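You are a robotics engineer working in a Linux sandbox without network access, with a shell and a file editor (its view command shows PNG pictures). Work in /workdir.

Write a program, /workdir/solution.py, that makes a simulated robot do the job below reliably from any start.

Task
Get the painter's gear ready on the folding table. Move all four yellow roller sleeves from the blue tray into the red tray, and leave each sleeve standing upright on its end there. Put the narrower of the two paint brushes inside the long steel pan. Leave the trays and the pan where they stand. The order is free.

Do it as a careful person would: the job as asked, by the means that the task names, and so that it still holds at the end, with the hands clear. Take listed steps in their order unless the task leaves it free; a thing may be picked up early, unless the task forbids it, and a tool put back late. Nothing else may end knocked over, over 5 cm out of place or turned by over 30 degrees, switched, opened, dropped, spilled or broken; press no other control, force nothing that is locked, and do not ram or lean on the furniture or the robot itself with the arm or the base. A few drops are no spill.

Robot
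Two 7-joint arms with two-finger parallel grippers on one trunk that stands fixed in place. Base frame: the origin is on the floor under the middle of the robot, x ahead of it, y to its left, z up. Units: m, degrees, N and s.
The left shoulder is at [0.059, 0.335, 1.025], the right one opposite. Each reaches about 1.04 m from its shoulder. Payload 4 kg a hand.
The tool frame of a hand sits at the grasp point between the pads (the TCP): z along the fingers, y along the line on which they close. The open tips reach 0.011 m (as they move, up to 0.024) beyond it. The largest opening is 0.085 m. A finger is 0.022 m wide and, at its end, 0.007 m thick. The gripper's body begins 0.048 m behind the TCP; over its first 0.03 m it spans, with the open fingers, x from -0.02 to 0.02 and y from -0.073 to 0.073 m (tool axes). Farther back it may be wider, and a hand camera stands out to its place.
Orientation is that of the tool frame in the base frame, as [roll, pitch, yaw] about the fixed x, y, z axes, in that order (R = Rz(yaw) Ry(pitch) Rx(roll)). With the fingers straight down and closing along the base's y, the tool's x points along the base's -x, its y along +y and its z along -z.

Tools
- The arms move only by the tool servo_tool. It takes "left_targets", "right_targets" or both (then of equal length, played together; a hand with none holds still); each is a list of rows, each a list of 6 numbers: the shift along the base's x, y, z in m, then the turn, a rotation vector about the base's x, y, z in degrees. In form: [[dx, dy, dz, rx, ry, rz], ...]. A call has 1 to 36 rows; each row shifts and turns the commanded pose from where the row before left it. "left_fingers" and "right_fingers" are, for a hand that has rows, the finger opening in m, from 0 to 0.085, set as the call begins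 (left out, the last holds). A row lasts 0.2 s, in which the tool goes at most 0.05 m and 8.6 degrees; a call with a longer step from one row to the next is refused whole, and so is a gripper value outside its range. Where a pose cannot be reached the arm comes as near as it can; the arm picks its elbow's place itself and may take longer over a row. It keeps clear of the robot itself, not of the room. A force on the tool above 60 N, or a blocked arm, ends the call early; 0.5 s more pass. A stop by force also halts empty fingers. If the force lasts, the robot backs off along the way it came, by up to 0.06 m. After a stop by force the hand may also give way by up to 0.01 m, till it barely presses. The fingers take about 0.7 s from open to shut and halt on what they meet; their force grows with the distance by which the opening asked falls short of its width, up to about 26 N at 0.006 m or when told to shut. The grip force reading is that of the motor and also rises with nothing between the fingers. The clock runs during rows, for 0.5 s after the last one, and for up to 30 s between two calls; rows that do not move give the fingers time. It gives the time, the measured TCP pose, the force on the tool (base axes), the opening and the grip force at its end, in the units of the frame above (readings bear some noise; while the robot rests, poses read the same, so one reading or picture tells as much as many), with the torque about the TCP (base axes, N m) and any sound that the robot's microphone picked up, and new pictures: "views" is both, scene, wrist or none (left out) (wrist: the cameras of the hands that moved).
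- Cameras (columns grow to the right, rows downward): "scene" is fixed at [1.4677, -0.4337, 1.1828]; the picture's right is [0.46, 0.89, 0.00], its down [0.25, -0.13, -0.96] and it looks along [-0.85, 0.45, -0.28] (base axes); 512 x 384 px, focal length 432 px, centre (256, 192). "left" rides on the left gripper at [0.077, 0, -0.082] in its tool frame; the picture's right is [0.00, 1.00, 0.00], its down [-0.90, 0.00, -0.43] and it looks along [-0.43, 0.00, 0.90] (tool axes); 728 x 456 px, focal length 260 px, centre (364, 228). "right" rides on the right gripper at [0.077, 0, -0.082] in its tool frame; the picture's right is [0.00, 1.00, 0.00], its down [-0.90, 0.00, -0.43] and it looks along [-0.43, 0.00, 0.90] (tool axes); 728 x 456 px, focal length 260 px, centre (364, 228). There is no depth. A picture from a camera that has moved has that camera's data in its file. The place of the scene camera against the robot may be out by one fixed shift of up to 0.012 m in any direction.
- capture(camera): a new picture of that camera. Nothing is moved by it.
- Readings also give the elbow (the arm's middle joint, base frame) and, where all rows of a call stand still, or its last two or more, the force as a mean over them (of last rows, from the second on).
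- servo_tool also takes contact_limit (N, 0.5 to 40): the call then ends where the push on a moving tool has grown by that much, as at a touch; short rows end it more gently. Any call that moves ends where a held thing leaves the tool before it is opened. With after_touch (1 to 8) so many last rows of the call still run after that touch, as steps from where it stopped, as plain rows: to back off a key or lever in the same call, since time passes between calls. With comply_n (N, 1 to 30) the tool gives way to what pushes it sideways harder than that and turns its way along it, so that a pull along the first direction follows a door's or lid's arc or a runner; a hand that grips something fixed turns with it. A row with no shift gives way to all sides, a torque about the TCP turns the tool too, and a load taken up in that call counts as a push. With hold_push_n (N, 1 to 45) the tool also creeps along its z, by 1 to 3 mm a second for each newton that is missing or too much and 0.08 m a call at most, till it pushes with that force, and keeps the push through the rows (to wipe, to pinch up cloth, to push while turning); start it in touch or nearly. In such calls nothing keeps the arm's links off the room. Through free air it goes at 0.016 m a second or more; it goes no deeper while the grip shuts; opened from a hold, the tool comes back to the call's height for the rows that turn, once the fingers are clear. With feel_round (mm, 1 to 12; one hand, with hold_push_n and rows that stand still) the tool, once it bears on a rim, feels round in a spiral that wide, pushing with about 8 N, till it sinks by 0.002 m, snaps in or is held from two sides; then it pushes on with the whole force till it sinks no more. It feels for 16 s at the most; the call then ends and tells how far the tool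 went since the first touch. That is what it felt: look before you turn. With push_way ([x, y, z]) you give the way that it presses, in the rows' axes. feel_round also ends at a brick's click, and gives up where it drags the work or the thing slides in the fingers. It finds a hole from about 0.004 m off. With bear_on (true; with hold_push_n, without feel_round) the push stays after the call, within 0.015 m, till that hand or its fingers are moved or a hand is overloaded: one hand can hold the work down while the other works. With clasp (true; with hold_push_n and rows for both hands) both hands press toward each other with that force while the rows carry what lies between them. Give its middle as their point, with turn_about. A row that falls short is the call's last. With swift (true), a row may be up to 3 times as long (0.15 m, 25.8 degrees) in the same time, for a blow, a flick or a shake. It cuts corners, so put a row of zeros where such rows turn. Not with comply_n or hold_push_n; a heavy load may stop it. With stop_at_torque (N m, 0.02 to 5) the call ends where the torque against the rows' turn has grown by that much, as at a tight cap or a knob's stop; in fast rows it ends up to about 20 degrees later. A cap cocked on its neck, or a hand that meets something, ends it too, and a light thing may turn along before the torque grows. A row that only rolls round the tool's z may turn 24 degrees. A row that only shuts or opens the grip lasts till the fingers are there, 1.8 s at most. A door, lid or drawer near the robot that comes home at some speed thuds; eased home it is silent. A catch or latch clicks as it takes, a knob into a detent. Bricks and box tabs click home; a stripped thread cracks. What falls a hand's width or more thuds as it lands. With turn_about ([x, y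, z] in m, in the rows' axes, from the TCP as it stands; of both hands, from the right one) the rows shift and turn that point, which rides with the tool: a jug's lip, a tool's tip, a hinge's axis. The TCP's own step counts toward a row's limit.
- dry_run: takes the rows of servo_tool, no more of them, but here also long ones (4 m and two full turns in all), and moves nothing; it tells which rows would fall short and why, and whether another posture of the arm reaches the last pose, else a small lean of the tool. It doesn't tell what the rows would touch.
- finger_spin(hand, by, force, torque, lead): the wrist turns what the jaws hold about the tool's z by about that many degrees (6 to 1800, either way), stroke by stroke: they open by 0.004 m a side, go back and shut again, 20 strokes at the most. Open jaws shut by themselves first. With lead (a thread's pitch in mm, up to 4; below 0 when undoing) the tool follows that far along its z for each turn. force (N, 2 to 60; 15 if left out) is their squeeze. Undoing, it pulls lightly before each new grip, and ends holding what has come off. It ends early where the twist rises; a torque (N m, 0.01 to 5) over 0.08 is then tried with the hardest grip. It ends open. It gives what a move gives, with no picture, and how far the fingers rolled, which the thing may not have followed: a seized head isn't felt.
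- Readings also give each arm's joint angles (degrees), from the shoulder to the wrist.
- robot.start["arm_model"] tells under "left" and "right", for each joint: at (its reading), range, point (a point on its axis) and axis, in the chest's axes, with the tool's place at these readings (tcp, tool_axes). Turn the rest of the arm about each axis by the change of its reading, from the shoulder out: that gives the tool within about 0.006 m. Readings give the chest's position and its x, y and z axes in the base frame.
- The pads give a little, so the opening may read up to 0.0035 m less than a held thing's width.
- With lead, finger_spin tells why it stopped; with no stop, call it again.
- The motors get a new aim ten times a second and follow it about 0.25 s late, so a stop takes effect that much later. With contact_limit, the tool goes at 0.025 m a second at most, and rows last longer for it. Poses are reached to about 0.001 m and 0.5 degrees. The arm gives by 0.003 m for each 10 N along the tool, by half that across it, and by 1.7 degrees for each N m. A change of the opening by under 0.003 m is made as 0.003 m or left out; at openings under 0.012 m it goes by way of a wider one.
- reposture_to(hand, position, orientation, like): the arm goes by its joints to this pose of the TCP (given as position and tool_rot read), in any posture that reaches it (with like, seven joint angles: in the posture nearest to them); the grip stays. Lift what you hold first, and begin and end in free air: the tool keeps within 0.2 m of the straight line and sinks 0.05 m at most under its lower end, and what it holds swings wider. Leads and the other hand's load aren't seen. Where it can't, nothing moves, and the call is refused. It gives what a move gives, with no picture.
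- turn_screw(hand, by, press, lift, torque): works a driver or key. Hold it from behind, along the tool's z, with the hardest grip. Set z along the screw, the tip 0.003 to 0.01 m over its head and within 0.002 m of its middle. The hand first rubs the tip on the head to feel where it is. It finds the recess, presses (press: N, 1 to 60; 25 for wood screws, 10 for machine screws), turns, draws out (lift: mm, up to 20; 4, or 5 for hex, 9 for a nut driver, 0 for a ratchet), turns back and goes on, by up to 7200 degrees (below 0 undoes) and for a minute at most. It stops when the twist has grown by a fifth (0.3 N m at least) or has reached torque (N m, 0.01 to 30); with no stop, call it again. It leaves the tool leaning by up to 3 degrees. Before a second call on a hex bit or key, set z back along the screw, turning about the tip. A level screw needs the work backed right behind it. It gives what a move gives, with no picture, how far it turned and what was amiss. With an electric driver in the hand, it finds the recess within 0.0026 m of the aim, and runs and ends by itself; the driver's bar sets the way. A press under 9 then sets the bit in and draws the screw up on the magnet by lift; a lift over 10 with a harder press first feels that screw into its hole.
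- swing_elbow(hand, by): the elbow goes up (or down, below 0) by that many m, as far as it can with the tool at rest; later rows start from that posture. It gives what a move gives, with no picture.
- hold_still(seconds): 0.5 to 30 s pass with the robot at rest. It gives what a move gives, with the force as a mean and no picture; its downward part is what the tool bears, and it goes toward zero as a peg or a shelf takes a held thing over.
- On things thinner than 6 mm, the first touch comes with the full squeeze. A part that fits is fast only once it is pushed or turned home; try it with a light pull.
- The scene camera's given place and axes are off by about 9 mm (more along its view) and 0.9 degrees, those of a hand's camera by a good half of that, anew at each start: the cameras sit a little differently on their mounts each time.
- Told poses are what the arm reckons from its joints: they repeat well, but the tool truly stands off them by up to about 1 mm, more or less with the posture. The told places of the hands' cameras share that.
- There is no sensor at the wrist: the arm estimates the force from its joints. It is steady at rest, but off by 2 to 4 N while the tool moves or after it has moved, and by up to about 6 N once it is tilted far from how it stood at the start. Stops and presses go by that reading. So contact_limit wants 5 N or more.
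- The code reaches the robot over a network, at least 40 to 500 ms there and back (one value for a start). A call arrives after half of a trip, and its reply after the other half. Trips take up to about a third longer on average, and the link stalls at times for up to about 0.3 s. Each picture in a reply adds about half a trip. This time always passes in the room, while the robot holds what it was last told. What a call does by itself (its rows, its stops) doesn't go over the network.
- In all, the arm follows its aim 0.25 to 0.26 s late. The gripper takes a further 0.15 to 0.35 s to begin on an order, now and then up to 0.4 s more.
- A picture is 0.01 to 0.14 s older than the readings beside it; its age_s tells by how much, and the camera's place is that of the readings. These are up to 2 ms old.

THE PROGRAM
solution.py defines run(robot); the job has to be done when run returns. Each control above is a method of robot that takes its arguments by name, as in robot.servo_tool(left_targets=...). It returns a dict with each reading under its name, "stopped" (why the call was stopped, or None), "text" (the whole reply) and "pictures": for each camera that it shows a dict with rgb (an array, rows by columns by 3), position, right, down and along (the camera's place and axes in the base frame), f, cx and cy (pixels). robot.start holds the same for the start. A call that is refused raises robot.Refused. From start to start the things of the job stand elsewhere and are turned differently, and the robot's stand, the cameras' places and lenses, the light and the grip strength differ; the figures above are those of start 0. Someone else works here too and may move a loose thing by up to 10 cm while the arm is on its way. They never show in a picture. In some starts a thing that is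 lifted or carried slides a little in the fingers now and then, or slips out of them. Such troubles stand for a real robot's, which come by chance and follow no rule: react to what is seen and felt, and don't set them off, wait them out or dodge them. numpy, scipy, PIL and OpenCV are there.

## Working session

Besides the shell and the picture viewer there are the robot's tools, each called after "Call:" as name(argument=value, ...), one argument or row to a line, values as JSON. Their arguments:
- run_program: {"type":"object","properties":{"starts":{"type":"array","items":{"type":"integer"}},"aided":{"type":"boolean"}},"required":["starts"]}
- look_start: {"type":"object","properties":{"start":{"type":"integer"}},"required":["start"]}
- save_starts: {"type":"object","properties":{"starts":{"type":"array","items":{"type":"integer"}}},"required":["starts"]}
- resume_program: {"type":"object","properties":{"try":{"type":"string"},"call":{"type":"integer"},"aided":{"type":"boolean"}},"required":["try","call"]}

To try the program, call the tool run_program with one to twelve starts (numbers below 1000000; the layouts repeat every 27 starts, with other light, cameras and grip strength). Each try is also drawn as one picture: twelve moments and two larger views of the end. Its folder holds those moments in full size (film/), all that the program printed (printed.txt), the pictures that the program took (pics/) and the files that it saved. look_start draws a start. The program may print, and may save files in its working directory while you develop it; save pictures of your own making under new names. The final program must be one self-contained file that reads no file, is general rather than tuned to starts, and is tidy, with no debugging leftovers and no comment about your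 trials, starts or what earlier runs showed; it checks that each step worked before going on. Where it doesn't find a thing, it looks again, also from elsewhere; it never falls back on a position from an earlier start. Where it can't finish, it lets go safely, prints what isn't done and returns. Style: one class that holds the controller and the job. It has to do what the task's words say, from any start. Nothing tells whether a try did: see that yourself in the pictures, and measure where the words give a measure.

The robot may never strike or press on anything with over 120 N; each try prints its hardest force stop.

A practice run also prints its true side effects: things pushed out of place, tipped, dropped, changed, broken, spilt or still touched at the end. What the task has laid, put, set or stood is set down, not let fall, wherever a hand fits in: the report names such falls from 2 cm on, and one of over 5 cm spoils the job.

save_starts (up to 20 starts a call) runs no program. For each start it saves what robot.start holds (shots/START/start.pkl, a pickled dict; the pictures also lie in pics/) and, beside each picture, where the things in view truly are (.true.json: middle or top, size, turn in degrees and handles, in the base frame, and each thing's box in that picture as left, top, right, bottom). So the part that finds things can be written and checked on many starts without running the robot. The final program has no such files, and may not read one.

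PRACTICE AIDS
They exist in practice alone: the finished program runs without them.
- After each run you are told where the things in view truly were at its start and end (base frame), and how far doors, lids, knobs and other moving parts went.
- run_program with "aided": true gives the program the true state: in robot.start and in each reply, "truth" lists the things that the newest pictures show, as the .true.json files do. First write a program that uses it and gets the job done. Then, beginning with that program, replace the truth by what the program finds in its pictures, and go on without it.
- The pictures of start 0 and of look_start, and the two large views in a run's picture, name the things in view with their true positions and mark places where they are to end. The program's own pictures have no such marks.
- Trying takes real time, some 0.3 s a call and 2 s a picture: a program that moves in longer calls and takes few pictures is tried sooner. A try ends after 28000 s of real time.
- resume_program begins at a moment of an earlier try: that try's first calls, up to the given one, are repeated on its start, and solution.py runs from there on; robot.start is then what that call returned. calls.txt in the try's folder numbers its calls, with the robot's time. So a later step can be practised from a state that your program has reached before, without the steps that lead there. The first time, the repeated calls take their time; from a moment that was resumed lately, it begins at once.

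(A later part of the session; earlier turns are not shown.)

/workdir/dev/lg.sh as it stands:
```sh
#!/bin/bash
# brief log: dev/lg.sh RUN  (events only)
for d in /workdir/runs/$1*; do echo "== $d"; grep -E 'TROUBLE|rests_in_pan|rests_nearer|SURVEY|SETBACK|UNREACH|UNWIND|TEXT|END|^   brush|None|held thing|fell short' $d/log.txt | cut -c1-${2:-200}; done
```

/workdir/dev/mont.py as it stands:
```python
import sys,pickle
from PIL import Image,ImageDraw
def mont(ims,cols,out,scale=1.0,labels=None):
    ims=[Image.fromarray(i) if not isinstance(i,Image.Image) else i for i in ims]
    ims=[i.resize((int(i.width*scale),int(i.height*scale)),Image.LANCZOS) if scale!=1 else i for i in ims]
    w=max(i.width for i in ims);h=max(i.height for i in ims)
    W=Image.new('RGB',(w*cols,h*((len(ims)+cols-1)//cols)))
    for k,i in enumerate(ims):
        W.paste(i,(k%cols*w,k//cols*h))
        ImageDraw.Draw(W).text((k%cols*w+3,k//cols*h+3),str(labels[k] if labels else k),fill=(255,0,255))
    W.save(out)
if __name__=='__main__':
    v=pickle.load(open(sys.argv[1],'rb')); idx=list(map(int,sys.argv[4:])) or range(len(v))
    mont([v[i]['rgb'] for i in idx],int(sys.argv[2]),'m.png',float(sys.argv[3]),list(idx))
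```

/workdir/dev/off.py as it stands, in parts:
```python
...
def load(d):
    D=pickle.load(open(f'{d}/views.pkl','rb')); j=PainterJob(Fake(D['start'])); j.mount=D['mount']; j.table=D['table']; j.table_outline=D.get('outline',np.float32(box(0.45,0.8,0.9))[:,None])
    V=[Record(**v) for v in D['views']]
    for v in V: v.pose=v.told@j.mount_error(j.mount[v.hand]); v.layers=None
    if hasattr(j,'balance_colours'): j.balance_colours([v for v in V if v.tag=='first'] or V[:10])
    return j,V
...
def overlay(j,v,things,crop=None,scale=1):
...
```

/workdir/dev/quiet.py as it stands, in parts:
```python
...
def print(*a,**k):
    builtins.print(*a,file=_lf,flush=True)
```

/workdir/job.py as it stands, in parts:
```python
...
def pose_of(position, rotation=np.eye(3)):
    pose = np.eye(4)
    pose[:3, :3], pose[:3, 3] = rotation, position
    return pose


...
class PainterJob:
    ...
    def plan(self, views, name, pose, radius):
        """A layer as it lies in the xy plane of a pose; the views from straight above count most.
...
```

View /workdir/runs/012_start203/film.png

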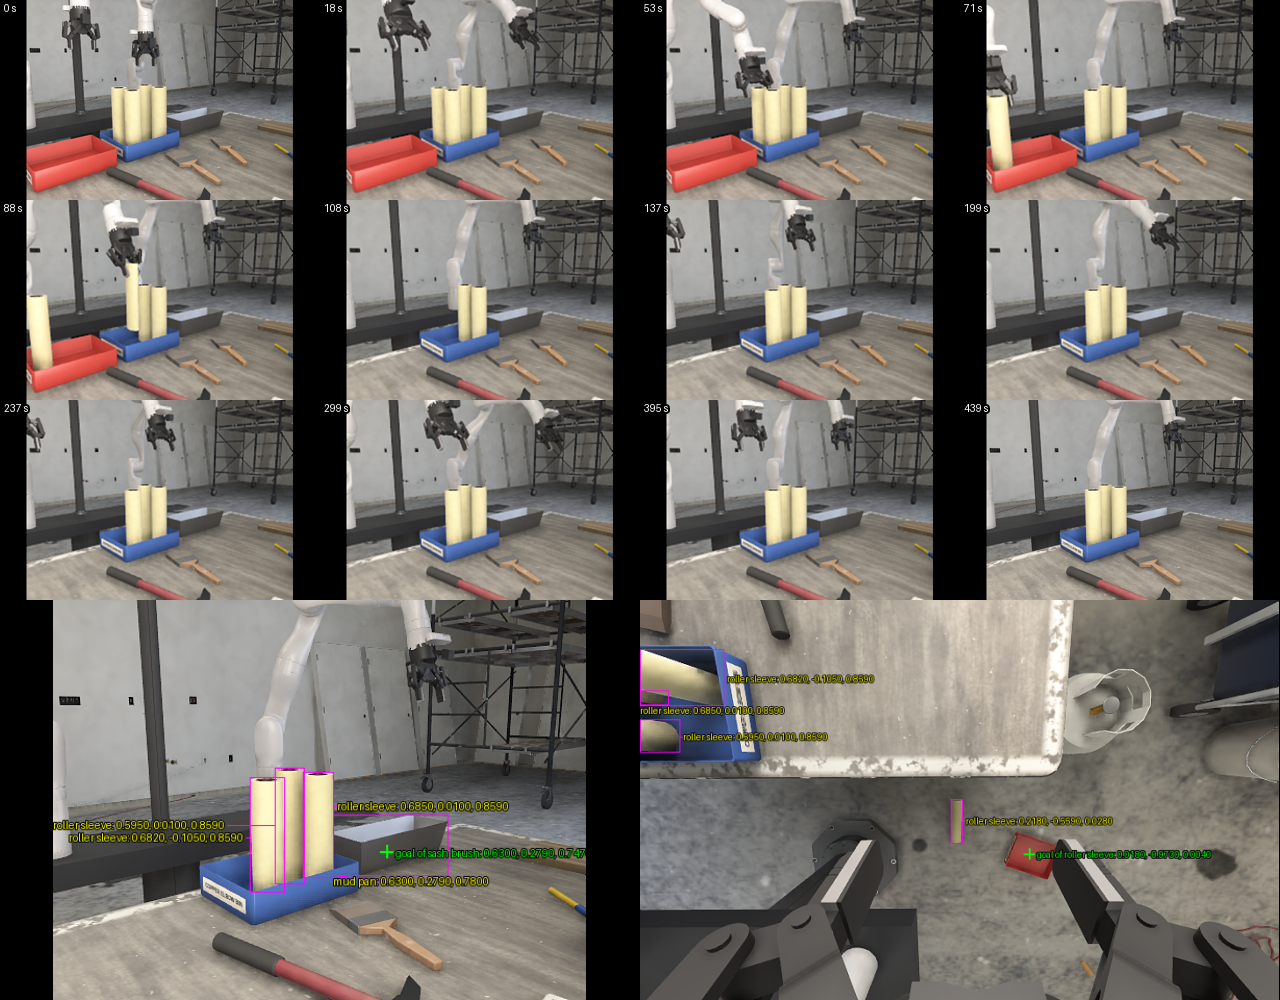

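```bash
cd /workdir; grep -n -A60 'TROUBLE drop' runs/012_start202/log.txt | cut -c1-200 | sed -e 's/ j\[[^]]*\]//' | head -130
```

```text
17:TROUBLE drop at [0.593, -0.118, 1.041] tw-0 ti28
18-  62.7 r n6 [0.5929, -0.1183, 1.0408] tw-0 ti28 err0.7 o0.076 g0.1 F[-0.5, -0.7, -0.9] [0.076] 
19-  65.2 r n6 [0.5923, -0.1177, 1.044] tw-0 ti28 err3.4 o0.034 g9.8 F[-0.6, -0.5, 2.9] [0.031] 
20-  66.4 r n3 [0.5923, -0.1177, 1.044] tw-0 ti28 err3.4 o0.034 g9.9 F[-0.7, -0.6, 2.9]  
21-  70.0 r n15 [0.5929, -0.3421, 1.0409] tw-0 ti28 err0.7 o0.0344 g10.0 F[-0.5, 0.5, -2.0]  
22-   FIT 20 red 0.17 [0.613, -0.281, 0.798] y108 p0 n 118 shift [-26.5, -3.1, 0.0]
23-      true [0.593, -0.327, 0.912] 1.0 8
24-   FIT 20 red 0.85 [0.662, -0.442, 0.798] y105 p0 n 155 shift [1.3, -1.5, 0.0]
25-      true [0.593, -0.327, 0.912] 1.0 8
26-   FIT 20 red 0.50 [0.664, -0.449, 0.798] y106 p0 n 154 shift [-8.8, 30.5, 0.0]
27-      true [0.593, -0.327, 0.912] 1.0 8
28-   FIT 20 red 0.52 [0.641, -0.479, 0.798] y15 p0 n 146 shift [1.1, 0.7, 0.0]
29-      true [0.593, -0.327, 0.912] 1.0 8
30-  74.3 r n12 [0.6334, -0.5157, 1.0412] tw-0 ti28 err0.7 o0.0348 g10.1 F[-0.2, 0.7, -1.0]  
31-   FIT 21 red 0.21 [0.633, -0.453, 0.798] y121 p0 n 113 shift [-29.8, -10.9, 0.0]
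32-      true [0.608, -0.488, 0.917] 1.0 22
33-   FIT 21 red 0.88 [0.699, -0.565, 0.798] y121 p0 n 143 shift [-0.5, -1.0, 0.0]
34-      true [0.608, -0.488, 0.917] 1.0 22
35-   FIT 21 red 0.60 [0.688, -0.606, 0.798] y31 p0 n 125 shift [0.4, -0.2, 0.0]
36-      true [0.608, -0.488, 0.917] 1.0 22
37-   FIT 21 red 0.36 [0.74, -0.631, 0.798] y121 p0 n 164 shift [-2.4, 1.5, 0.0]
38-      true [0.608, -0.488, 0.917] 1.0 22
39-  78.0 r n10 [0.6918, -0.6431, 1.0412] tw0 ti28 err0.6 o0.0348 g10.3 F[-1.7, -1.3, -1.3]  
40-   FIT 22 red 0.87 [0.701, -0.57, 0.798] y122 p0 n 116 shift [1.9, -5.0, 0.0]
41-      true [0.664, -0.615, 0.917] 1.0 23
42-  79.5 r n2 [0.6939, -0.6481, 1.0417] tw0 ti28 err1.0 o0.0348 g10.4 F[-1.0, -0.2, -2.3]  
43-  81.3 r n6 [0.6946, -0.6486, 0.9849] tw-0 ti28 err4.3 o0.0348 g11.1 F[0.3, -2.0, 2.9]  
44-  82.5 r n12 [0.6951, -0.6479, 0.9835] tw-0 ti28 err47.8 o0.0348 g11.4 F[-0.4, -1.8, -2.1] [6.0] stopped in row 3 (right hand): the force on the tool changed by as m
45-  83.8 r n12 [0.695, -0.6476, 0.9834] tw-0 ti28 err47.7 o0.0348 g11.4 F[0.2, -1.8, -1.9] [6.0] stopped in row 3 (right hand): the force on the tool changed by as muc
46-  85.1 r n3 [0.6945, -0.6477, 0.9836] tw-0 ti28 err0.5 o0.0348 g11.1 F[-0.3, -1.9, -1.5]  
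47-SETBACK 85.1
48-  88.9 r n16 [0.6616, -0.6273, 1.2184] tw-0 ti28 err0.9 o0.0348 g11.3 F[-0.3, -1.1, -3.5]  
49-  96.8 r n36 [0.5919, -0.0597, 1.2187] tw-0 ti28 err0.4 o0.0348 g10.8 F[-0.7, -2.5, -2.7]  
50-  101.2 r n19 [0.5916, -0.0602, 0.9807] tw-0 ti28 err0.6 o0.0348 g14.8 F[-1.3, -1.5, -0.9]  
51-  103.6 r n12 [0.5918, -0.0597, 0.9569] tw0 ti28 err21.2 o0.0348 g14.5 F[-2.0, -0.9, -1.6] [6.0] stopped in row 9 (right hand): the force on the tool changed by as m
52-  105.3 r n6 [0.5916, -0.0603, 0.946] tw-0 ti28 err10.3 o0.0348 g14.8 F[-1.6, -1.7, -0.9] [6.0] stopped in row 5 (right hand): the force on the tool changed by as mu
53-  106.5 r n3 [0.5911, -0.0596, 0.9465] tw-0 ti28 err1.0 o0.0348 g14.9 F[-0.8, -2.2, -1.0]  
54-  109.2 r n7 [0.5911, -0.0596, 0.9465] tw-0 ti28 err1.0 o0.066 g0.1 F[-0.7, -2.0, -0.3] [0.066] 
55-  111.6 r n9 [0.5915, -0.0594, 1.0471] tw-0 ti28 err1.4 o0.066 g0.0 F[-1.3, -2.5, -2.8]  
56-  113.0 r n4 [0.5918, -0.06, 1.1192] tw-0 ti28 err1.0 o0.066 g0.0 F[-1.6, -2.2, -2.4]  
57-SURVEY 43.1s 162.2 red 0.96 [0.699, -0.571, 0.798] y122 p0 blue None pan 0.75 [0.63, 0.332, 0.818] y90 p0 
58-   brush 0.83 [0.9, 0.217, 0.746] y150 p0 w0.052 wide 0.79 [0.905, 0.02, 0.746] y168 p0 w0.077 
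59-   sleeves 0.82 [0.599, 0.006, 0.821] y77 p25 | 0.73 [0.531, -0.078, 0.813] y133 p-20 | 0.59 [0.589, -0.034, 0.806] y77 p19
60-  182.1 l n11 [0.4997, 0.5801, 1.1189] tw-0 ti15 err0.7 o0.0852 g0.1 F[0.3, 1.4, -0.4]  
61-CHOOSE 0.4s 0.73 [0.531, -0.078, 0.813] y133 p-20 rests_in_tray ('right', '[0.586, -0.137, 0.846] tw-47 ti26', 0.085)
62-  186.7 r n19 [0.5864, -0.1366, 0.9319] tw-47 ti26 err1.0 o0.0852 g0.0 F[0.2, -2.1, 1.5] [0.085] 
63-   FIT 39 yellow 0.77 [0.533, -0.081, 0.815] y133 p-20 n 130 shift [1.5, -3.2, 1.2]
64-      true [0.532, -0.081, 0.811] 12.0 70
65-  188.2 r n3 [0.5883, -0.14, 0.8992] tw-47 ti26 err0.9 o0.0852 g0.0 F[-1.5, 0.3, 0.7]  
66-  191.4 r n13 [0.5876, -0.1406, 0.8484] tw-47 ti26 err1.0 o0.0852 g0.0 F[0.3, -0.2, 0.7] [10] 
67-   FIT 40 yellow 0.53 [0.536, -0.085, 0.816] y133 p-20 n 29 shift [3.6, -3.9, 1.9]
68-      true [0.532, -0.081, 0.811] 12.0 70
69-  192.9 r n3 [0.5929, -0.1438, 0.8503] tw-47 ti26 err1.2 o0.0852 g0.1 F[0.0, -0.8, 0.0]  
70-  195.6 r n7 [0.5927, -0.1435, 0.8511] tw-47 ti26 err1.9 o0.0344 g9.2 F[1.0, -1.0, 1.3] [0.031] 
71-  199.1 r n13 [0.5924, -0.1436, 1.0409] tw-47 ti26 err1.1 o0.034 g9.6 F[-0.3, 0.1, -1.3]  
72-  206.2 r n32 [0.6912, -0.6488, 1.0412] tw-0 ti44 err1.6 o0.034 g9.3 F[-1.4, -0.9, -1.6]  
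73-   FIT 41 red 0.88 [0.698, -0.57, 0.798] y121 p0 n 77 shift [-0.7, 0.9, 0.0]
74-      true [0.724, -0.649, 0.946] 37.0 17
75-  207.6 r n2 [0.6905, -0.648, 1.0408] tw-0 ti44 err1.6 o0.034 g9.3 F[-1.4, -1.0, -0.9]  
76-  209.5 r n6 [0.6898, -0.6478, 0.9812] tw-0 ti44 err1.6 o0.034 g9.0 F[-1.6, -2.5, -2.5]  
77-  211.8 r n12 [0.6901, -0.6483, 0.9576] tw-0 ti44 err22.7 o0.034 g9.7 F[-0.8, -0.4, 0.0] [6.0] stopped in row 9 (right hand): the force on the tool changed by as muc
--
146:TROUBLE drop at [0.662, 0.29, 0.921] tw-83 ti49
147-  400.9 l n6 [0.6621, 0.2903, 0.9205] tw-83 ti49 err1.9 o0.0412 g0.1 F[3.3, -1.4, -0.9] [0.041] 
148-  403.3 l n6 [0.6621, 0.2904, 0.9205] tw-83 ti49 err1.9 o0.0 g19.8 F[3.3, -1.4, -0.9] [0] 
149-  404.5 l n3 [0.6621, 0.2904, 0.9205] tw-83 ti49 err1.9 o0.0 g19.9 F[3.3, -1.4, -0.9]  
150-SETBACK 404.5
151-  406.8 l n8 [0.6623, 0.2906, 1.1198] tw-83 ti49 err1.9 o0.0 g20.0 F[4.3, -0.9, -0.9]  
152-SURVEY 49.0s 463.5 red 0.91 [0.698, -0.573, 0.798] y122 p0 blue 0.99 [0.534, 0.01, 0.798] y80 p0 pan 0.78 [0.63, 0.331, 0.818] y90 p0 
153-   brush 0.87 [0.637, 0.319, 0.746] y96 p0 w0.051 wide 0.79 [0.905, 0.02, 0.746] y168 p0 w0.076 
154-   sleeves 0.96 [0.692, -0.645, 0.972] y0 p0 | 0.96 [0.768, -0.597, 0.972] y0 p0 | 0.81 [0.517, 0.02, 0.813] y21 p-22
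155-  483.5 l n11 [0.4996, 0.5805, 1.12] tw-0 ti16 err1.8 o0.0852 g0.0 F[1.3, -0.5, -0.8]  
156-CHOOSE 0.4s 0.81 [0.517, 0.02, 0.813] y21 p-22 rests_in_tray ('right', '[0.442, -0.008, 0.848] tw21 ti24', 0.085)
157-  487.2 r n15 [0.4426, -0.0082, 0.9331] tw20 ti24 err0.5 o0.0852 g0.2 F[-0.4, -1.7, -2.5] [0.085] 
158-   FIT 85 yellow 0.78 [0.515, 0.023, 0.813] y18 p-22 n 130 shift [-1.8, 3.0, 0.3]
159-      true [0.514, 0.021, 0.805] -74.0 73
160-  489.0 r n4 [0.439, -0.0028, 0.8993] tw19 ti24 err0.8 o0.0852 g0.0 F[-1.4, -1.4, -1.8]  
161-  492.2 r n13 [0.4393, -0.0026, 0.8485] tw19 ti24 err0.5 o0.0852 g0.0 F[-0.5, 0.3, -0.8] [10] 
162-   FIT 86 yellow 0.00 [0.515, 0.023, 0.813] y18 p-22 n 106 shift [0.0, 0.0, 0.0]
163-      true [0.249, 0.017, 0.164] -81.0 166
164-SETBACK 492.2
165-  495.1 r n10 [0.439, -0.0022, 1.1189] tw19 ti25 err0.7 o0.0852 g0.0 F[-1.7, -1.6, -3.4]  
166-   TEXT ['heard: thud, thud, thud']
167-SURVEY 47.1s 548.2 red 0.91 [0.698, -0.573, 0.798] y122 p0 blue None pan 0.79 [0.631, 0.33, 0.818] y90 p0 
168-   brush 0.85 [0.637, 0.319, 0.754] y96 p-3 w0.051 wide 0.79 [0.905, 0.02, 0.746] y168 p0 w0.077 
169-   sleeves 0.96 [0.692, -0.645, 0.972] y0 p0 | 0.96 [0.768, -0.597, 0.972] y0 p0
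170-SURVEY 46.4s 617.7 red 0.92 [0.698, -0.573, 0.798] y121 p0 blue None pan 0.81 [0.63, 0.33, 0.818] y90 p0 
171-   brush 0.86 [0.637, 0.319, 0.754] y96 p-3 w0.051 wide 0.79 [0.905, 0.02, 0.746] y168 p0 w0.078 
172-   sleeves 0.96 [0.692, -0.645, 0.972] y0 p0 | 0.96 [0.768, -0.597, 0.972] y0 p0
173-SURVEY 42.9s 682.6 red 0.92 [0.698, -0.573, 0.798] y121 p0 blue None pan 0.77 [0.631, 0.33, 0.818] y90 p0 
174-   brush 0.86 [0.638, 0.32, 0.754] y96 p-3 w0.051 wide 0.79 [0.905, 0.02, 0.746] y168 p0 w0.077 
175-   sleeves 0.96 [0.692, -0.645, 0.972] y0 p0 | 0.96 [0.768, -0.597, 0.972] y0 p0
176-END 701.4 0.7382821847655678 {'left': [0.59, 0.64, -0.06, -0.3, -0.5, -1.89], 'right': [-0.18, -0.05, -0.37, 2.44, -1.19, 0.6]}
```

```bash
cd /workdir; dev/lg.sh 012_start205; dev/lg.sh 012_start201;  dev/lg.sh 012_start204; dev/lg.sh 012_start206
```

```text
== /workdir/runs/012_start205
TROUBLE /workdir/runs/012_start205 {'dropb', 'drops'} 3
SURVEY 11.3s 34.2 red 0.91 [0.641, -0.379, 0.8] y90 p0 blue 0.71 [0.641, -0.104, 0.8] y89 p0 pan 0.64 [0.632, 0.233, 0.82] y89 p0 
   brush 0.78 [0.901, 0.115, 0.748] y150 p0 w0.051 wide 0.74 [0.908, -0.081, 0.748] y168 p0 w0.074 
TROUBLE drop at [0.593, -0.096, 1.043] tw0 ti28
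   TEXT ['heard: thud']
SETBACK 167.9
SURVEY 12.9s 182.5 red 0.87 [0.641, -0.38, 0.8] y90 p0 blue 0.77 [0.641, -0.1, 0.8] y90 p0 pan 0.79 [0.632, 0.232, 0.82] y90 p0 
   brush 0.79 [0.901, 0.115, 0.748] y150 p0 w0.051 wide 0.71 [0.908, -0.081, 0.748] y168 p0 w0.073 
CHOOSE 0.4s 0.79 [0.901, 0.115, 0.748] y150 p0 w0.051 rests_in_pan ('left', '[0.931, 0.097, 0.769] tw-30 ti38', 0.046)
TROUBLE drop at [0.72, 0.171, 0.92] tw-71 ti48
SETBACK 262.5
SURVEY 39.3s 317.0 red 0.90 [0.641, -0.378, 0.8] y89 p0 blue 0.98 [0.641, -0.099, 0.8] y90 p0 pan 0.72 [0.634, 0.228, 0.82] y91 p0 
   brush None wide 0.73 [0.909, -0.082, 0.748] y168 p0 w0.072 
SURVEY 40.1s 382.8 red 0.91 [0.641, -0.378, 0.8] y89 p0 blue 0.98 [0.641, -0.099, 0.8] y90 p0 pan 0.69 [0.634, 0.228, 0.82] y90 p0 
   brush None wide 0.75 [0.909, -0.081, 0.748] y168 p0 w0.074 
SURVEY 39.3s 446.3 red 0.90 [0.641, -0.378, 0.8] y90 p0 blue 0.98 [0.641, -0.099, 0.8] y90 p0 pan 0.72 [0.634, 0.228, 0.82] y90 p0 
   brush None wide 0.74 [0.908, -0.082, 0.748] y168 p0 w0.073 
END 464.6 0.7401389751487184 {'left': [-0.14, -0.55, -0.07, 0.4, 2.08, 2.84], 'right': [0.31, 0.05, 0.16, -0.66, 3.08, -17.54]}
== /workdir/runs/012_start201
TROUBLE /workdir/runs/012_start201 {'drops', 'dropb'} 0
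SURVEY 11.6s 28.1 red 0.92 [0.69, -0.381, 0.8] y90 p0 blue 0.85 [0.69, -0.102, 0.8] y90 p0 pan 0.70 [0.68, 0.234, 0.82] y90 p0 
   brush 0.83 [0.949, 0.116, 0.748] y150 p0 w0.049 wide 0.74 [0.957, -0.082, 0.748] y167 p0 w0.074 
TROUBLE drop at [0.642, -0.254, 1.043] tw0 ti28
SETBACK 69.9
SURVEY 11.1s 101.5 red 0.93 [0.689, -0.38, 0.8] y90 p0 blue 0.86 [0.69, -0.102, 0.8] y90 p0 pan 0.68 [0.68, 0.234, 0.82] y90 p0 
   brush 0.80 [0.949, 0.116, 0.748] y150 p0 w0.051 wide 0.76 [0.957, -0.082, 0.748] y167 p0 w0.074 
CHOOSE 0.3s 0.80 [0.949, 0.116, 0.748] y150 p0 w0.051 rests_in_pan ('left', '[0.974, 0.101, 0.767] tw-30 ti50', 0.046)
TROUBLE drop at [0.767, 0.178, 0.93] tw-70 ti63
SETBACK 265.8
SURVEY 13.2s 280.4 red 0.87 [0.69, -0.383, 0.8] y89 p0 blue 0.86 [0.69, -0.101, 0.8] y90 p0 pan 0.68 [0.679, 0.234, 0.82] y90 p0 
   brush 0.74 [0.84, 0.171, 0.748] y67 p0 w0.051 wide 0.71 [0.957, -0.082, 0.748] y167 p0 w0.072 
CHOOSE 0.6s 0.74 [0.84, 0.171, 0.748] y67 p0 w0.051 rests_in_pan ('left', '[0.824, 0.133, 0.77] tw37 ti24', 0.061)
  312.5 l n10 [0.8155, 0.1363, 0.8266] tw38 ti24 err81.3 o0.0 g27.7 F[0.9, 0.3, 0.2] j[30, 73, 39, 29, -18, 69, -55]  stopped in row 5 (left hand): the held thing left the tool; the comman
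SETBACK 313.8
SURVEY 13.3s 328.9 red 0.76 [0.69, -0.385, 0.8] y89 p0 blue 0.86 [0.69, -0.101, 0.8] y90 p0 pan 0.69 [0.679, 0.234, 0.82] y90 p0 
   brush 0.74 [0.859, 0.162, 0.748] y37 p0 w0.052 wide 0.72 [0.957, -0.082, 0.748] y167 p0 w0.072 
CHOOSE 0.8s 0.74 [0.859, 0.162, 0.748] y37 p0 w0.052 rests_in_pan ('left', '[0.826, 0.137, 0.77] tw37 ti24', 0.046)
SURVEY 13.0s 390.9 red 0.81 [0.69, -0.384, 0.8] y89 p0 blue 0.86 [0.69, -0.101, 0.8] y90 p0 pan 0.71 [0.68, 0.234, 0.82] y90 p0 
   brush 0.84 [0.679, 0.233, 0.748] y90 p0 w0.051 wide 0.71 [0.957, -0.083, 0.748] y167 p0 w0.072 
END 407.7 0.7403839526694014 {'left': [-0.16, -0.14, -0.2, 4.0, -2.31, -2.95], 'right': [0.19, -0.25, -0.09, 2.18, 5.32, 3.61]}
== /workdir/runs/012_start204
TROUBLE /workdir/runs/012_start204 {'dropb', 'drops'} 3
SURVEY 11.9s 37.8 red 0.96 [0.64, -0.279, 0.799] y90 p0 blue 0.84 [0.641, -0.0, 0.799] y90 p0 pan 0.86 [0.632, 0.327, 0.819] y90 p0 
   brush 0.84 [0.9, 0.213, 0.747] y150 p0 w0.051 wide 0.73 [0.906, 0.017, 0.747] y168 p0 w0.074 
TROUBLE drop at [0.682, -0.178, 1.042] tw-0 ti28
SETBACK 193.1
SURVEY 12.3s 231.5 red 0.92 [0.641, -0.28, 0.799] y90 p0 blue 0.93 [0.641, -0.0, 0.799] y90 p0 pan 0.86 [0.632, 0.328, 0.819] y90 p0 
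   brush 0.84 [0.9, 0.213, 0.747] y150 p0 w0.052 wide 0.75 [0.906, 0.017, 0.747] y168 p0 w0.075 
CHOOSE 0.4s 0.84 [0.9, 0.213, 0.747] y150 p0 w0.052 rests_in_pan ('left', '[0.931, 0.195, 0.768] tw-30 ti36', 0.046)
TROUBLE drop at [0.679, 0.279, 0.922] tw-80 ti48
SETBACK 316.4
SURVEY 13.3s 334.9 red 0.90 [0.641, -0.279, 0.799] y90 p0 blue 0.95 [0.641, 0.0, 0.799] y90 p0 pan 0.87 [0.631, 0.327, 0.819] y90 p0 
   brush 0.85 [0.628, 0.317, 0.747] y92 p0 w0.051 wide 0.77 [0.907, 0.017, 0.747] y168 p0 w0.074 
END 353.1 0.7392475662439035 {'left': [-0.48, 0.04, -0.39, 3.35, -1.29, 6.93], 'right': [-0.14, -0.03, -0.22, -4.13, 3.0, 6.32]}
== /workdir/runs/012_start206
TROUBLE /workdir/runs/012_start206 {'drops', 'dropb'} 1
SURVEY 12.0s 37.7 red 0.96 [0.64, -0.331, 0.799] y90 p0 blue 0.82 [0.64, -0.052, 0.799] y90 p0 pan 0.76 [0.631, 0.281, 0.819] y90 p0 
   brush 0.83 [0.899, 0.165, 0.747] y150 p0 w0.051 wide 0.76 [0.906, -0.032, 0.747] y168 p0 w0.076 
TROUBLE drop at [0.682, -0.34, 1.041] tw0 ti28
   TEXT ['heard: thud']
SETBACK 115.2
SURVEY 11.2s 131.5 red 0.89 [0.64, -0.331, 0.799] y90 p0 blue 0.85 [0.64, -0.051, 0.799] y90 p0 pan 0.73 [0.631, 0.281, 0.819] y90 p0 
   brush 0.83 [0.899, 0.165, 0.747] y150 p0 w0.051 wide 0.75 [0.906, -0.032, 0.747] y168 p0 w0.075 
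CHOOSE 0.4s 0.83 [0.899, 0.165, 0.747] y150 p0 w0.051 rests_in_pan ('left', '[0.93, 0.147, 0.768] tw-30 ti36', 0.046)
TROUBLE drop at [0.817, 0.183, 0.921] tw-50 ti41
SETBACK 281.5
SURVEY 13.3s 299.8 red 0.83 [0.64, -0.332, 0.799] y90 p0 blue 0.95 [0.64, -0.051, 0.799] y90 p0 pan 0.76 [0.63, 0.282, 0.819] y90 p0 
   brush 0.86 [0.8, 0.205, 0.747] y131 p0 w0.052 wide 0.77 [0.906, -0.032, 0.747] y168 p0 w0.074 
CHOOSE 0.5s 0.86 [0.8, 0.205, 0.747] y131 p0 w0.052 rests_in_pan ('left', '[0.829, 0.171, 0.768] tw-49 ti16', 0.046)
SURVEY 13.8s 372.7 red 0.86 [0.64, -0.332, 0.799] y90 p0 blue 0.96 [0.64, -0.051, 0.799] y90 p0 pan 0.71 [0.629, 0.282, 0.819] y90 p0 
   brush 0.85 [0.629, 0.276, 0.747] y91 p0 w0.051 wide 0.75 [0.907, -0.032, 0.747] y168 p0 w0.075 
END 391.4 0.739029897299759 {'left': [0.1, 0.09, -0.32, -6.01, -2.08, -1.08], 'right': [-0.21, -0.7, 0.44, 1.91, 2.46, -5.91]}
```

View /workdir/runs/012_start205/film.png

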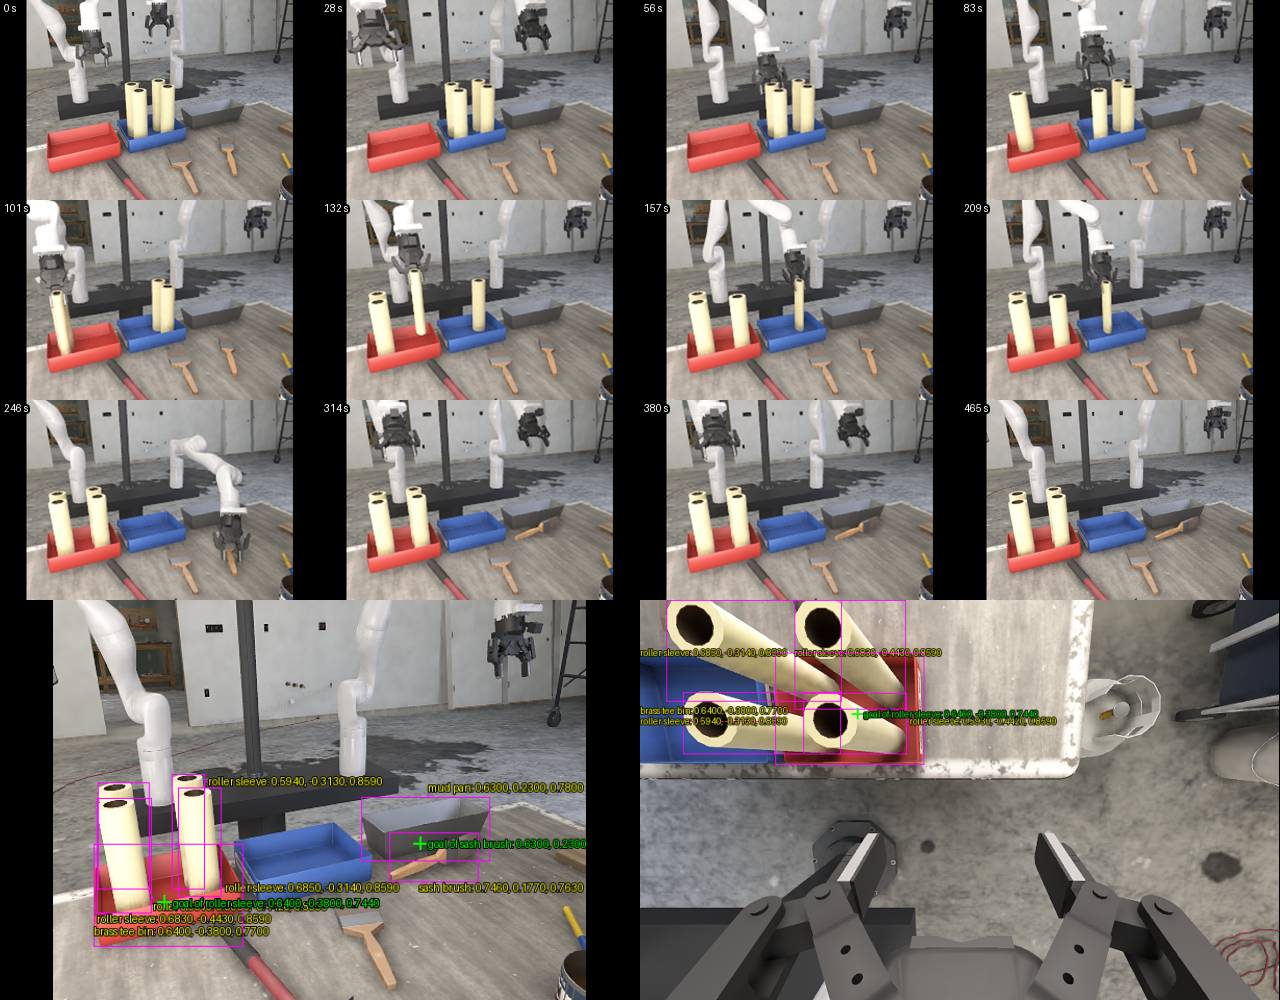

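```bash
cd /workdir; for f in runs/0{08,09,10,11,12}_*/log.txt; do grep -H -B2 'held thing left' $f | sed -e 's/ j\[[^]]*\]//' -e 's/runs.//' -e 's/.log.txt//' | cut -c1-190; done; grep -l 'lost what it held' runs/0{08,09,10,11}_*/printed.txt
```

```text
009_start15-      true [0.898, 0.215, 0.748] 150.0 0
009_start15-  190.8 l n7 [0.9277, 0.1936, 0.769] tw-30 ti36 err1.2 o0.0221 g34.6 F[0.8, -2.7, 1.1] [0.0] 
009_start15:  192.4 l n10 [0.9221, 0.1941, 0.8453] tw-30 ti36 err69.8 o0.0 g27.9 F[1.1, -3.6, 3.9]  stopped in row 5 (left hand): the held thing left the tool; the comman
009_start2-      true [0.898, 0.265, 0.748] 150.0 0
009_start2-  217.3 l n7 [0.9288, 0.2455, 0.7692] tw-30 ti34 err0.8 o0.0221 g44.8 F[1.2, 0.7, 0.6] [0.0] 
009_start2:  219.4 l n10 [0.9202, 0.2455, 0.8441] tw-30 ti34 err72.3 o0.0 g36.5 F[2.1, 1.5, 0.2]  stopped in row 5 (left hand): the held thing left the tool; the comman
010_start105-      true [0.923, 0.233, 0.748] 148.0 0
010_start105-  230.0 l n7 [0.9515, 0.2155, 0.7661] tw-32 ti42 err0.6 o0.022 g32.9 F[-2.7, 0.7, 0.8] [0.0] 
010_start105:  232.1 l n11 [0.9437, 0.2158, 0.8946] tw-32 ti42 err25.7 o0.0 g23.1 F[-1.3, 1.1, 1.0]  stopped in row 8 (left hand): the held thing left the tool; the comman
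010_start110-      true [0.898, 0.265, 0.748] 150.0 0
010_start110-  201.9 l n7 [0.9322, 0.2457, 0.7697] tw-30 ti36 err1.1 o0.022 g20.9 F[-0.1, -2.3, 0.6] [0.0] 
010_start110:  204.4 l n10 [0.9211, 0.2451, 0.8968] tw-30 ti36 err18.8 o0.0 g16.5 F[0.9, -0.8, 0.4]  stopped in row 8 (left hand): the held thing left the tool; the comman
012_start201-      true [0.842, 0.171, 0.748] 68.0 180
012_start201-  310.8 l n7 [0.8241, 0.1317, 0.7684] tw38 ti24 err2.0 o0.0221 g33.3 F[0.5, -0.1, 0.2] [0.0] 
012_start201:  312.5 l n10 [0.8155, 0.1363, 0.8266] tw38 ti24 err81.3 o0.0 g27.7 F[0.9, 0.3, 0.2]  stopped in row 5 (left hand): the held thing left the tool; the comman
runs/009_start15/printed.txt
runs/009_start2/printed.txt
runs/010_start105/printed.txt
runs/010_start110/printed.txt
```

```bash
cd /workdir
cat dev/off.py dev/show.py dev/reg.py; python3 - <<'E'
import pickle
d=pickle.load(open('/workdir/runs/012_start205/views.pkl','rb'))
for i,v in enumerate(d['views']): print(i,v['hand'],v['tag'],round(v['clock']),end=' | ')
print([t for t in d['views'][-3]['truth'] if 'brush' in t['name']], [t for t in d['views'][-4]['truth'] if 'brush' in t['name']])
E
```

```text
import sys,pickle,glob,time,numpy as np,cv2
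sys.path.insert(0,'/workdir'); sys.path.insert(0,'/workdir/dev')
from job import *
from mont import mont
class Fake:
    def __init__(s,st): s.start=st
def load(d):
    D=pickle.load(open(f'{d}/views.pkl','rb')); j=PainterJob(Fake(D['start'])); j.mount=D['mount']; j.table=D['table']; j.table_outline=D.get('outline',np.float32(box(0.45,0.8,0.9))[:,None])
    V=[Record(**v) for v in D['views']]
    for v in V: v.pose=v.told@j.mount_error(j.mount[v.hand]); v.layers=None
    if hasattr(j,'balance_colours'): j.balance_colours([v for v in V if v.tag=='first'] or V[:10])
    return j,V
def true(V,name):
    out=[]
    for v in V:
        for t in v.truth:
            if t['name']==name and 'centre' in t and not any(np.linalg.norm(np.array(t['centre'])-o['centre'])<0.01 for o in out): out.append(t)
    return out
def tpose(t): return pose_of(t['centre'],turn(t['yaw']*UP))
def overlay(j,v,things,crop=None,scale=1):
    im=cv2.resize(v.rgb,None,fx=scale,fy=scale,interpolation=cv2.INTER_CUBIC)
    for t in things:
        for c in t.shape.parts:
            px=(j.project(v,to_base(t.pose,c))+0.5)*scale-0.5
            cv2.polylines(im,[cv2.convexHull(np.int32(np.clip(px,-5000,5000)*16))],True,(0,255,0),1,cv2.LINE_AA,4)
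    if crop is not None:
        u,w=np.int32(j.project(v,crop[0])*scale); r=crop[1]; im=np.pad(im,((r,r),(r,r),(0,0))); u=np.clip(u,0,im.shape[1]-2*r); w=np.clip(w,0,im.shape[0]-2*r); im=im[w:w+2*r,u:u+2*r]
    return np.ascontiguousarray(im)
def D(f): return 'None' if f is None else f"{f.share:.2f} {np.round(f.pose[:3,3],3).tolist()} y{bearing(f.pose[:,0]):.0f} p{np.degrees(np.arcsin(f.pose[2,0])):.0f}"+(f" w{f.shape.width:.3f}" if hasattr(f.shape,'width') else '')
def P(T): return f"{np.round(T[:3,3],3).tolist()} tw{twist_of(T):.0f} ti{tilt_of(T):.0f}"
def offline(j):
    j.reachable=lambda *a:True; j.park=lambda *a:None
    for h,s in HANDS.items(): j.aim[h]=pose_of((0.57,s*0.3,1.12),attitude(0,25))
def show(j,g):
    if g is None: print('    NO GRIP'); return
    w=next(j.deliveries(g,g.pose))[1]; F=w[2]@np.linalg.inv(g.pose)@g.frame
    print(f"    {g.hand[0]} {P(g.pose)} o{g.open:.3f} room{j.room([g.pose],hand_balls(g.open)):.4f} via z{w[1][2,3]:.3f} -> {P(w[2])} room{j.room([w[2]],hand_balls(g.release),g.thing):.4f} frame {np.round(F[:3,3],3).tolist()} p{np.degrees(np.arcsin(F[2,0])):.0f}")
    return F
import sys,pickle; sys.path.insert(0,'dev')
from mont import mont
ims=[];lab=[]
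for a in sys.argv[3:]:
    d,idx=a.split(':'); V=pickle.load(open(f'runs/{d}/views.pkl','rb'))['views']
    for i in idx.split(','): ims.append(V[int(i)]['rgb']); lab.append(f"{d}:{i} {V[int(i)]['tag']}")
mont(ims,int(sys.argv[1]),'m.png',float(sys.argv[2]),lab)
"""reg.py GLOB AUGS : first and last survey of each run against truth"""
from off import *
from multiprocessing import Pool
cv2.setNumThreads(1)
def aug(V,kind,seed):
    rng=np.random.default_rng(seed)
    for h in HANDS:
        cast=1+rng.uniform(-0.07,0.07,3)
        for v in V:
            if v.hand!=h: continue
            x=np.float32(v.rgb); v.layers=None
            if kind=='bright': x=x*1.3*cast
            if kind=='dark': x=x*0.65*cast+rng.normal(0,3,x.shape)
            if kind=='blur': x=cv2.GaussianBlur(x,(0,0),1.1)*cast+rng.normal(0,4,x.shape)
            v.rgb=np.uint8(np.clip(x,0,255))
def one(a):
    d,kind=a; j,V=load(d); idx=[i for i,v in enumerate(V) if v.tag=='survey']; last=max(i for i in idx if V[i-1].tag!='survey')
    V=V[:18]+V[last:last+8]
    if kind!='none': aug(V,kind,hash(d)%1000 if 0 else sum(map(ord,d)))
    j.mount={h:np.zeros(6) for h in HANDS}; j.gains={h:np.ones(3) for h in HANDS}
    if not j.calibrate(V[:10]) and not j.calibrate(V[:18]): return f'{d[5:]} {kind} CALIB FAIL'
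    for v in V: v.pose=v.told@j.mount_error(j.mount[v.hand])
    j.balance_colours(V[:10]); out=f'{d[5:]:13} {kind:6} z{j.table:.4f}'; bad=False
    for F in (V[10:18],V[18:26]):
        def chk(f,name):
            nonlocal bad
            if f is None: bad=True; return f' {name[:3]}:NONE'
            T=true(F,name) or true(V,name); e=min([np.linalg.norm(np.array(t['centre'][:2])-f.pose[:2,3]) for t in T]+[9])
            if e>0.009: bad=True
            return f' {name[:1]}{1000*e:.0f}/{f.share:.2f}'.replace('0.','.')
        out+=' |'+chk(j.find_container(F,'red',TRAY),'brass tee bin')+chk(j.find_container(F,'blue',TRAY),'copper elbow bin')+chk(j.find_container(F,'steel',PAN),'mud pan')
        b,w=j.find_brushes(F); out+=chk(b,'sash brush')+(' W-' if w is None else '')
        S=j.find_sleeves(F); bad|=len(S)!=4 or any(s.shape is not STANDING for s in S)
        out+=f' n{len(S)}'+max([chk(s,'roller sleeve') for s in S]+[''])
    return out+(' BAD' if bad else '')
D=sorted(sum([glob.glob('runs/'+g) for g in sys.argv[1].split(',')],[]))
for r in Pool(2).imap(one,[(d,k) for k in sys.argv[2].split(',') for d in D]): print(r,flush=True)
0 left first 5 | 1 right first 5 | 2 left first 9 | 3 right first 9 | 4 left first 13 | 5 right first 13 | 6 left first 17 | 7 right first 17 | 8 left first 20 | 9 right first 20 | 10 left survey 24 | 11 right survey 24 | 12 left survey 28 | 13 right survey 28 | 14 left survey 30 | 15 right survey 30 | 16 left survey 34 | 17 right survey 34 | 18 right work 51 | 19 right work 56 | 20 right work 66 | 21 right work 78 | 22 right work 83 | 23 right work 88 | 24 right work 99 | 25 right work 111 | 26 right work 117 | 27 right work 122 | 28 right work 132 | 29 right work 144 | 30 right work 149 | 31 right work 154 | 32 left survey 172 | 33 right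 survey 172 | 34 left survey 176 | 35 right survey 176 | 36 left survey 179 | 37 right survey 179 | 38 left survey 182 | 39 right survey 182 | 40 right work 201 | 41 right work 206 | 42 right work 215 | 43 right work 229 | 44 left work 240 | 45 left work 246 | 46 left survey 269 | 47 right survey 269 | 48 left survey 273 | 49 right survey 273 | 50 left survey 276 | 51 right survey 276 | 52 left survey 279 | 53 right survey 279 | 54 left survey 294 | 55 right survey 294 | 56 left survey 298 | 57 right survey 298 | 58 left survey 314 | 59 right survey 314 | 60 left survey 317 | 61 right survey 317 | 62 left survey 334 | 63 right survey 334 | 64 left survey 337 | 65 right survey 337 | 66 left survey 340 | 67 right survey 340 | 68 left survey 344 | 69 right survey 344 | 70 left survey 360 | 71 right survey 360 | 72 left survey 364 | 73 right survey 364 | 74 left survey 380 | 75 right survey 380 | 76 left survey 383 | 77 right survey 383 | 78 left survey 399 | 79 right survey 399 | 80 left survey 402 | 81 right survey 402 | 82 left survey 405 | 83 right survey 405 | 84 left survey 409 | 85 right survey 409 | 86 left survey 424 | 87 right survey 424 | 88 left survey 428 | 89 right survey 428 | 90 left survey 444 | 91 right survey 444 | 92 left survey 446 | 93 right survey 446 | [{'name': 'sash brush', 'centre': [0.746, 0.177, 0.763], 'size': [0.242, 0.052, 0.016], 'yaw': 94.0, 'tilt': 90, 'foot_top_z': [0.725, 0.802]}] [{'name': 'sash brush', 'centre': [0.746, 0.177, 0.763], 'size': [0.242, 0.052, 0.016], 'yaw': 94.0, 'tilt': 90, 'foot_top_z': [0.725, 0.802]}]
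```

```bash
cd /workdir; cat > dev/t14.py <<'E'
from off import *
j,V=load('runs/012_start205'); F=V[46:62]
c=np.array([0.746,0.177,0.763])
ims=[overlay(j,v,[],(c,150),2) for v in F if v.hand=='left']
for h in (0.02,0.045):
    p,_=j.plan(F,'wood',pose_of((0.746,0.177,0.74+h)),0.15); ims.append(cv2.cvtColor(cv2.resize(np.uint8(np.clip(p,0,1)*255),(300,300)),cv2.COLOR_GRAY2RGB))
mont(ims,5,'m.png',1,None) if 0 else cv2.imwrite('m.png',np.vstack([np.hstack(ims[:5]),np.hstack(ims[5:10])])[...,::-1])
E
python3 dev/t14.py
```

```text
(no output)
```

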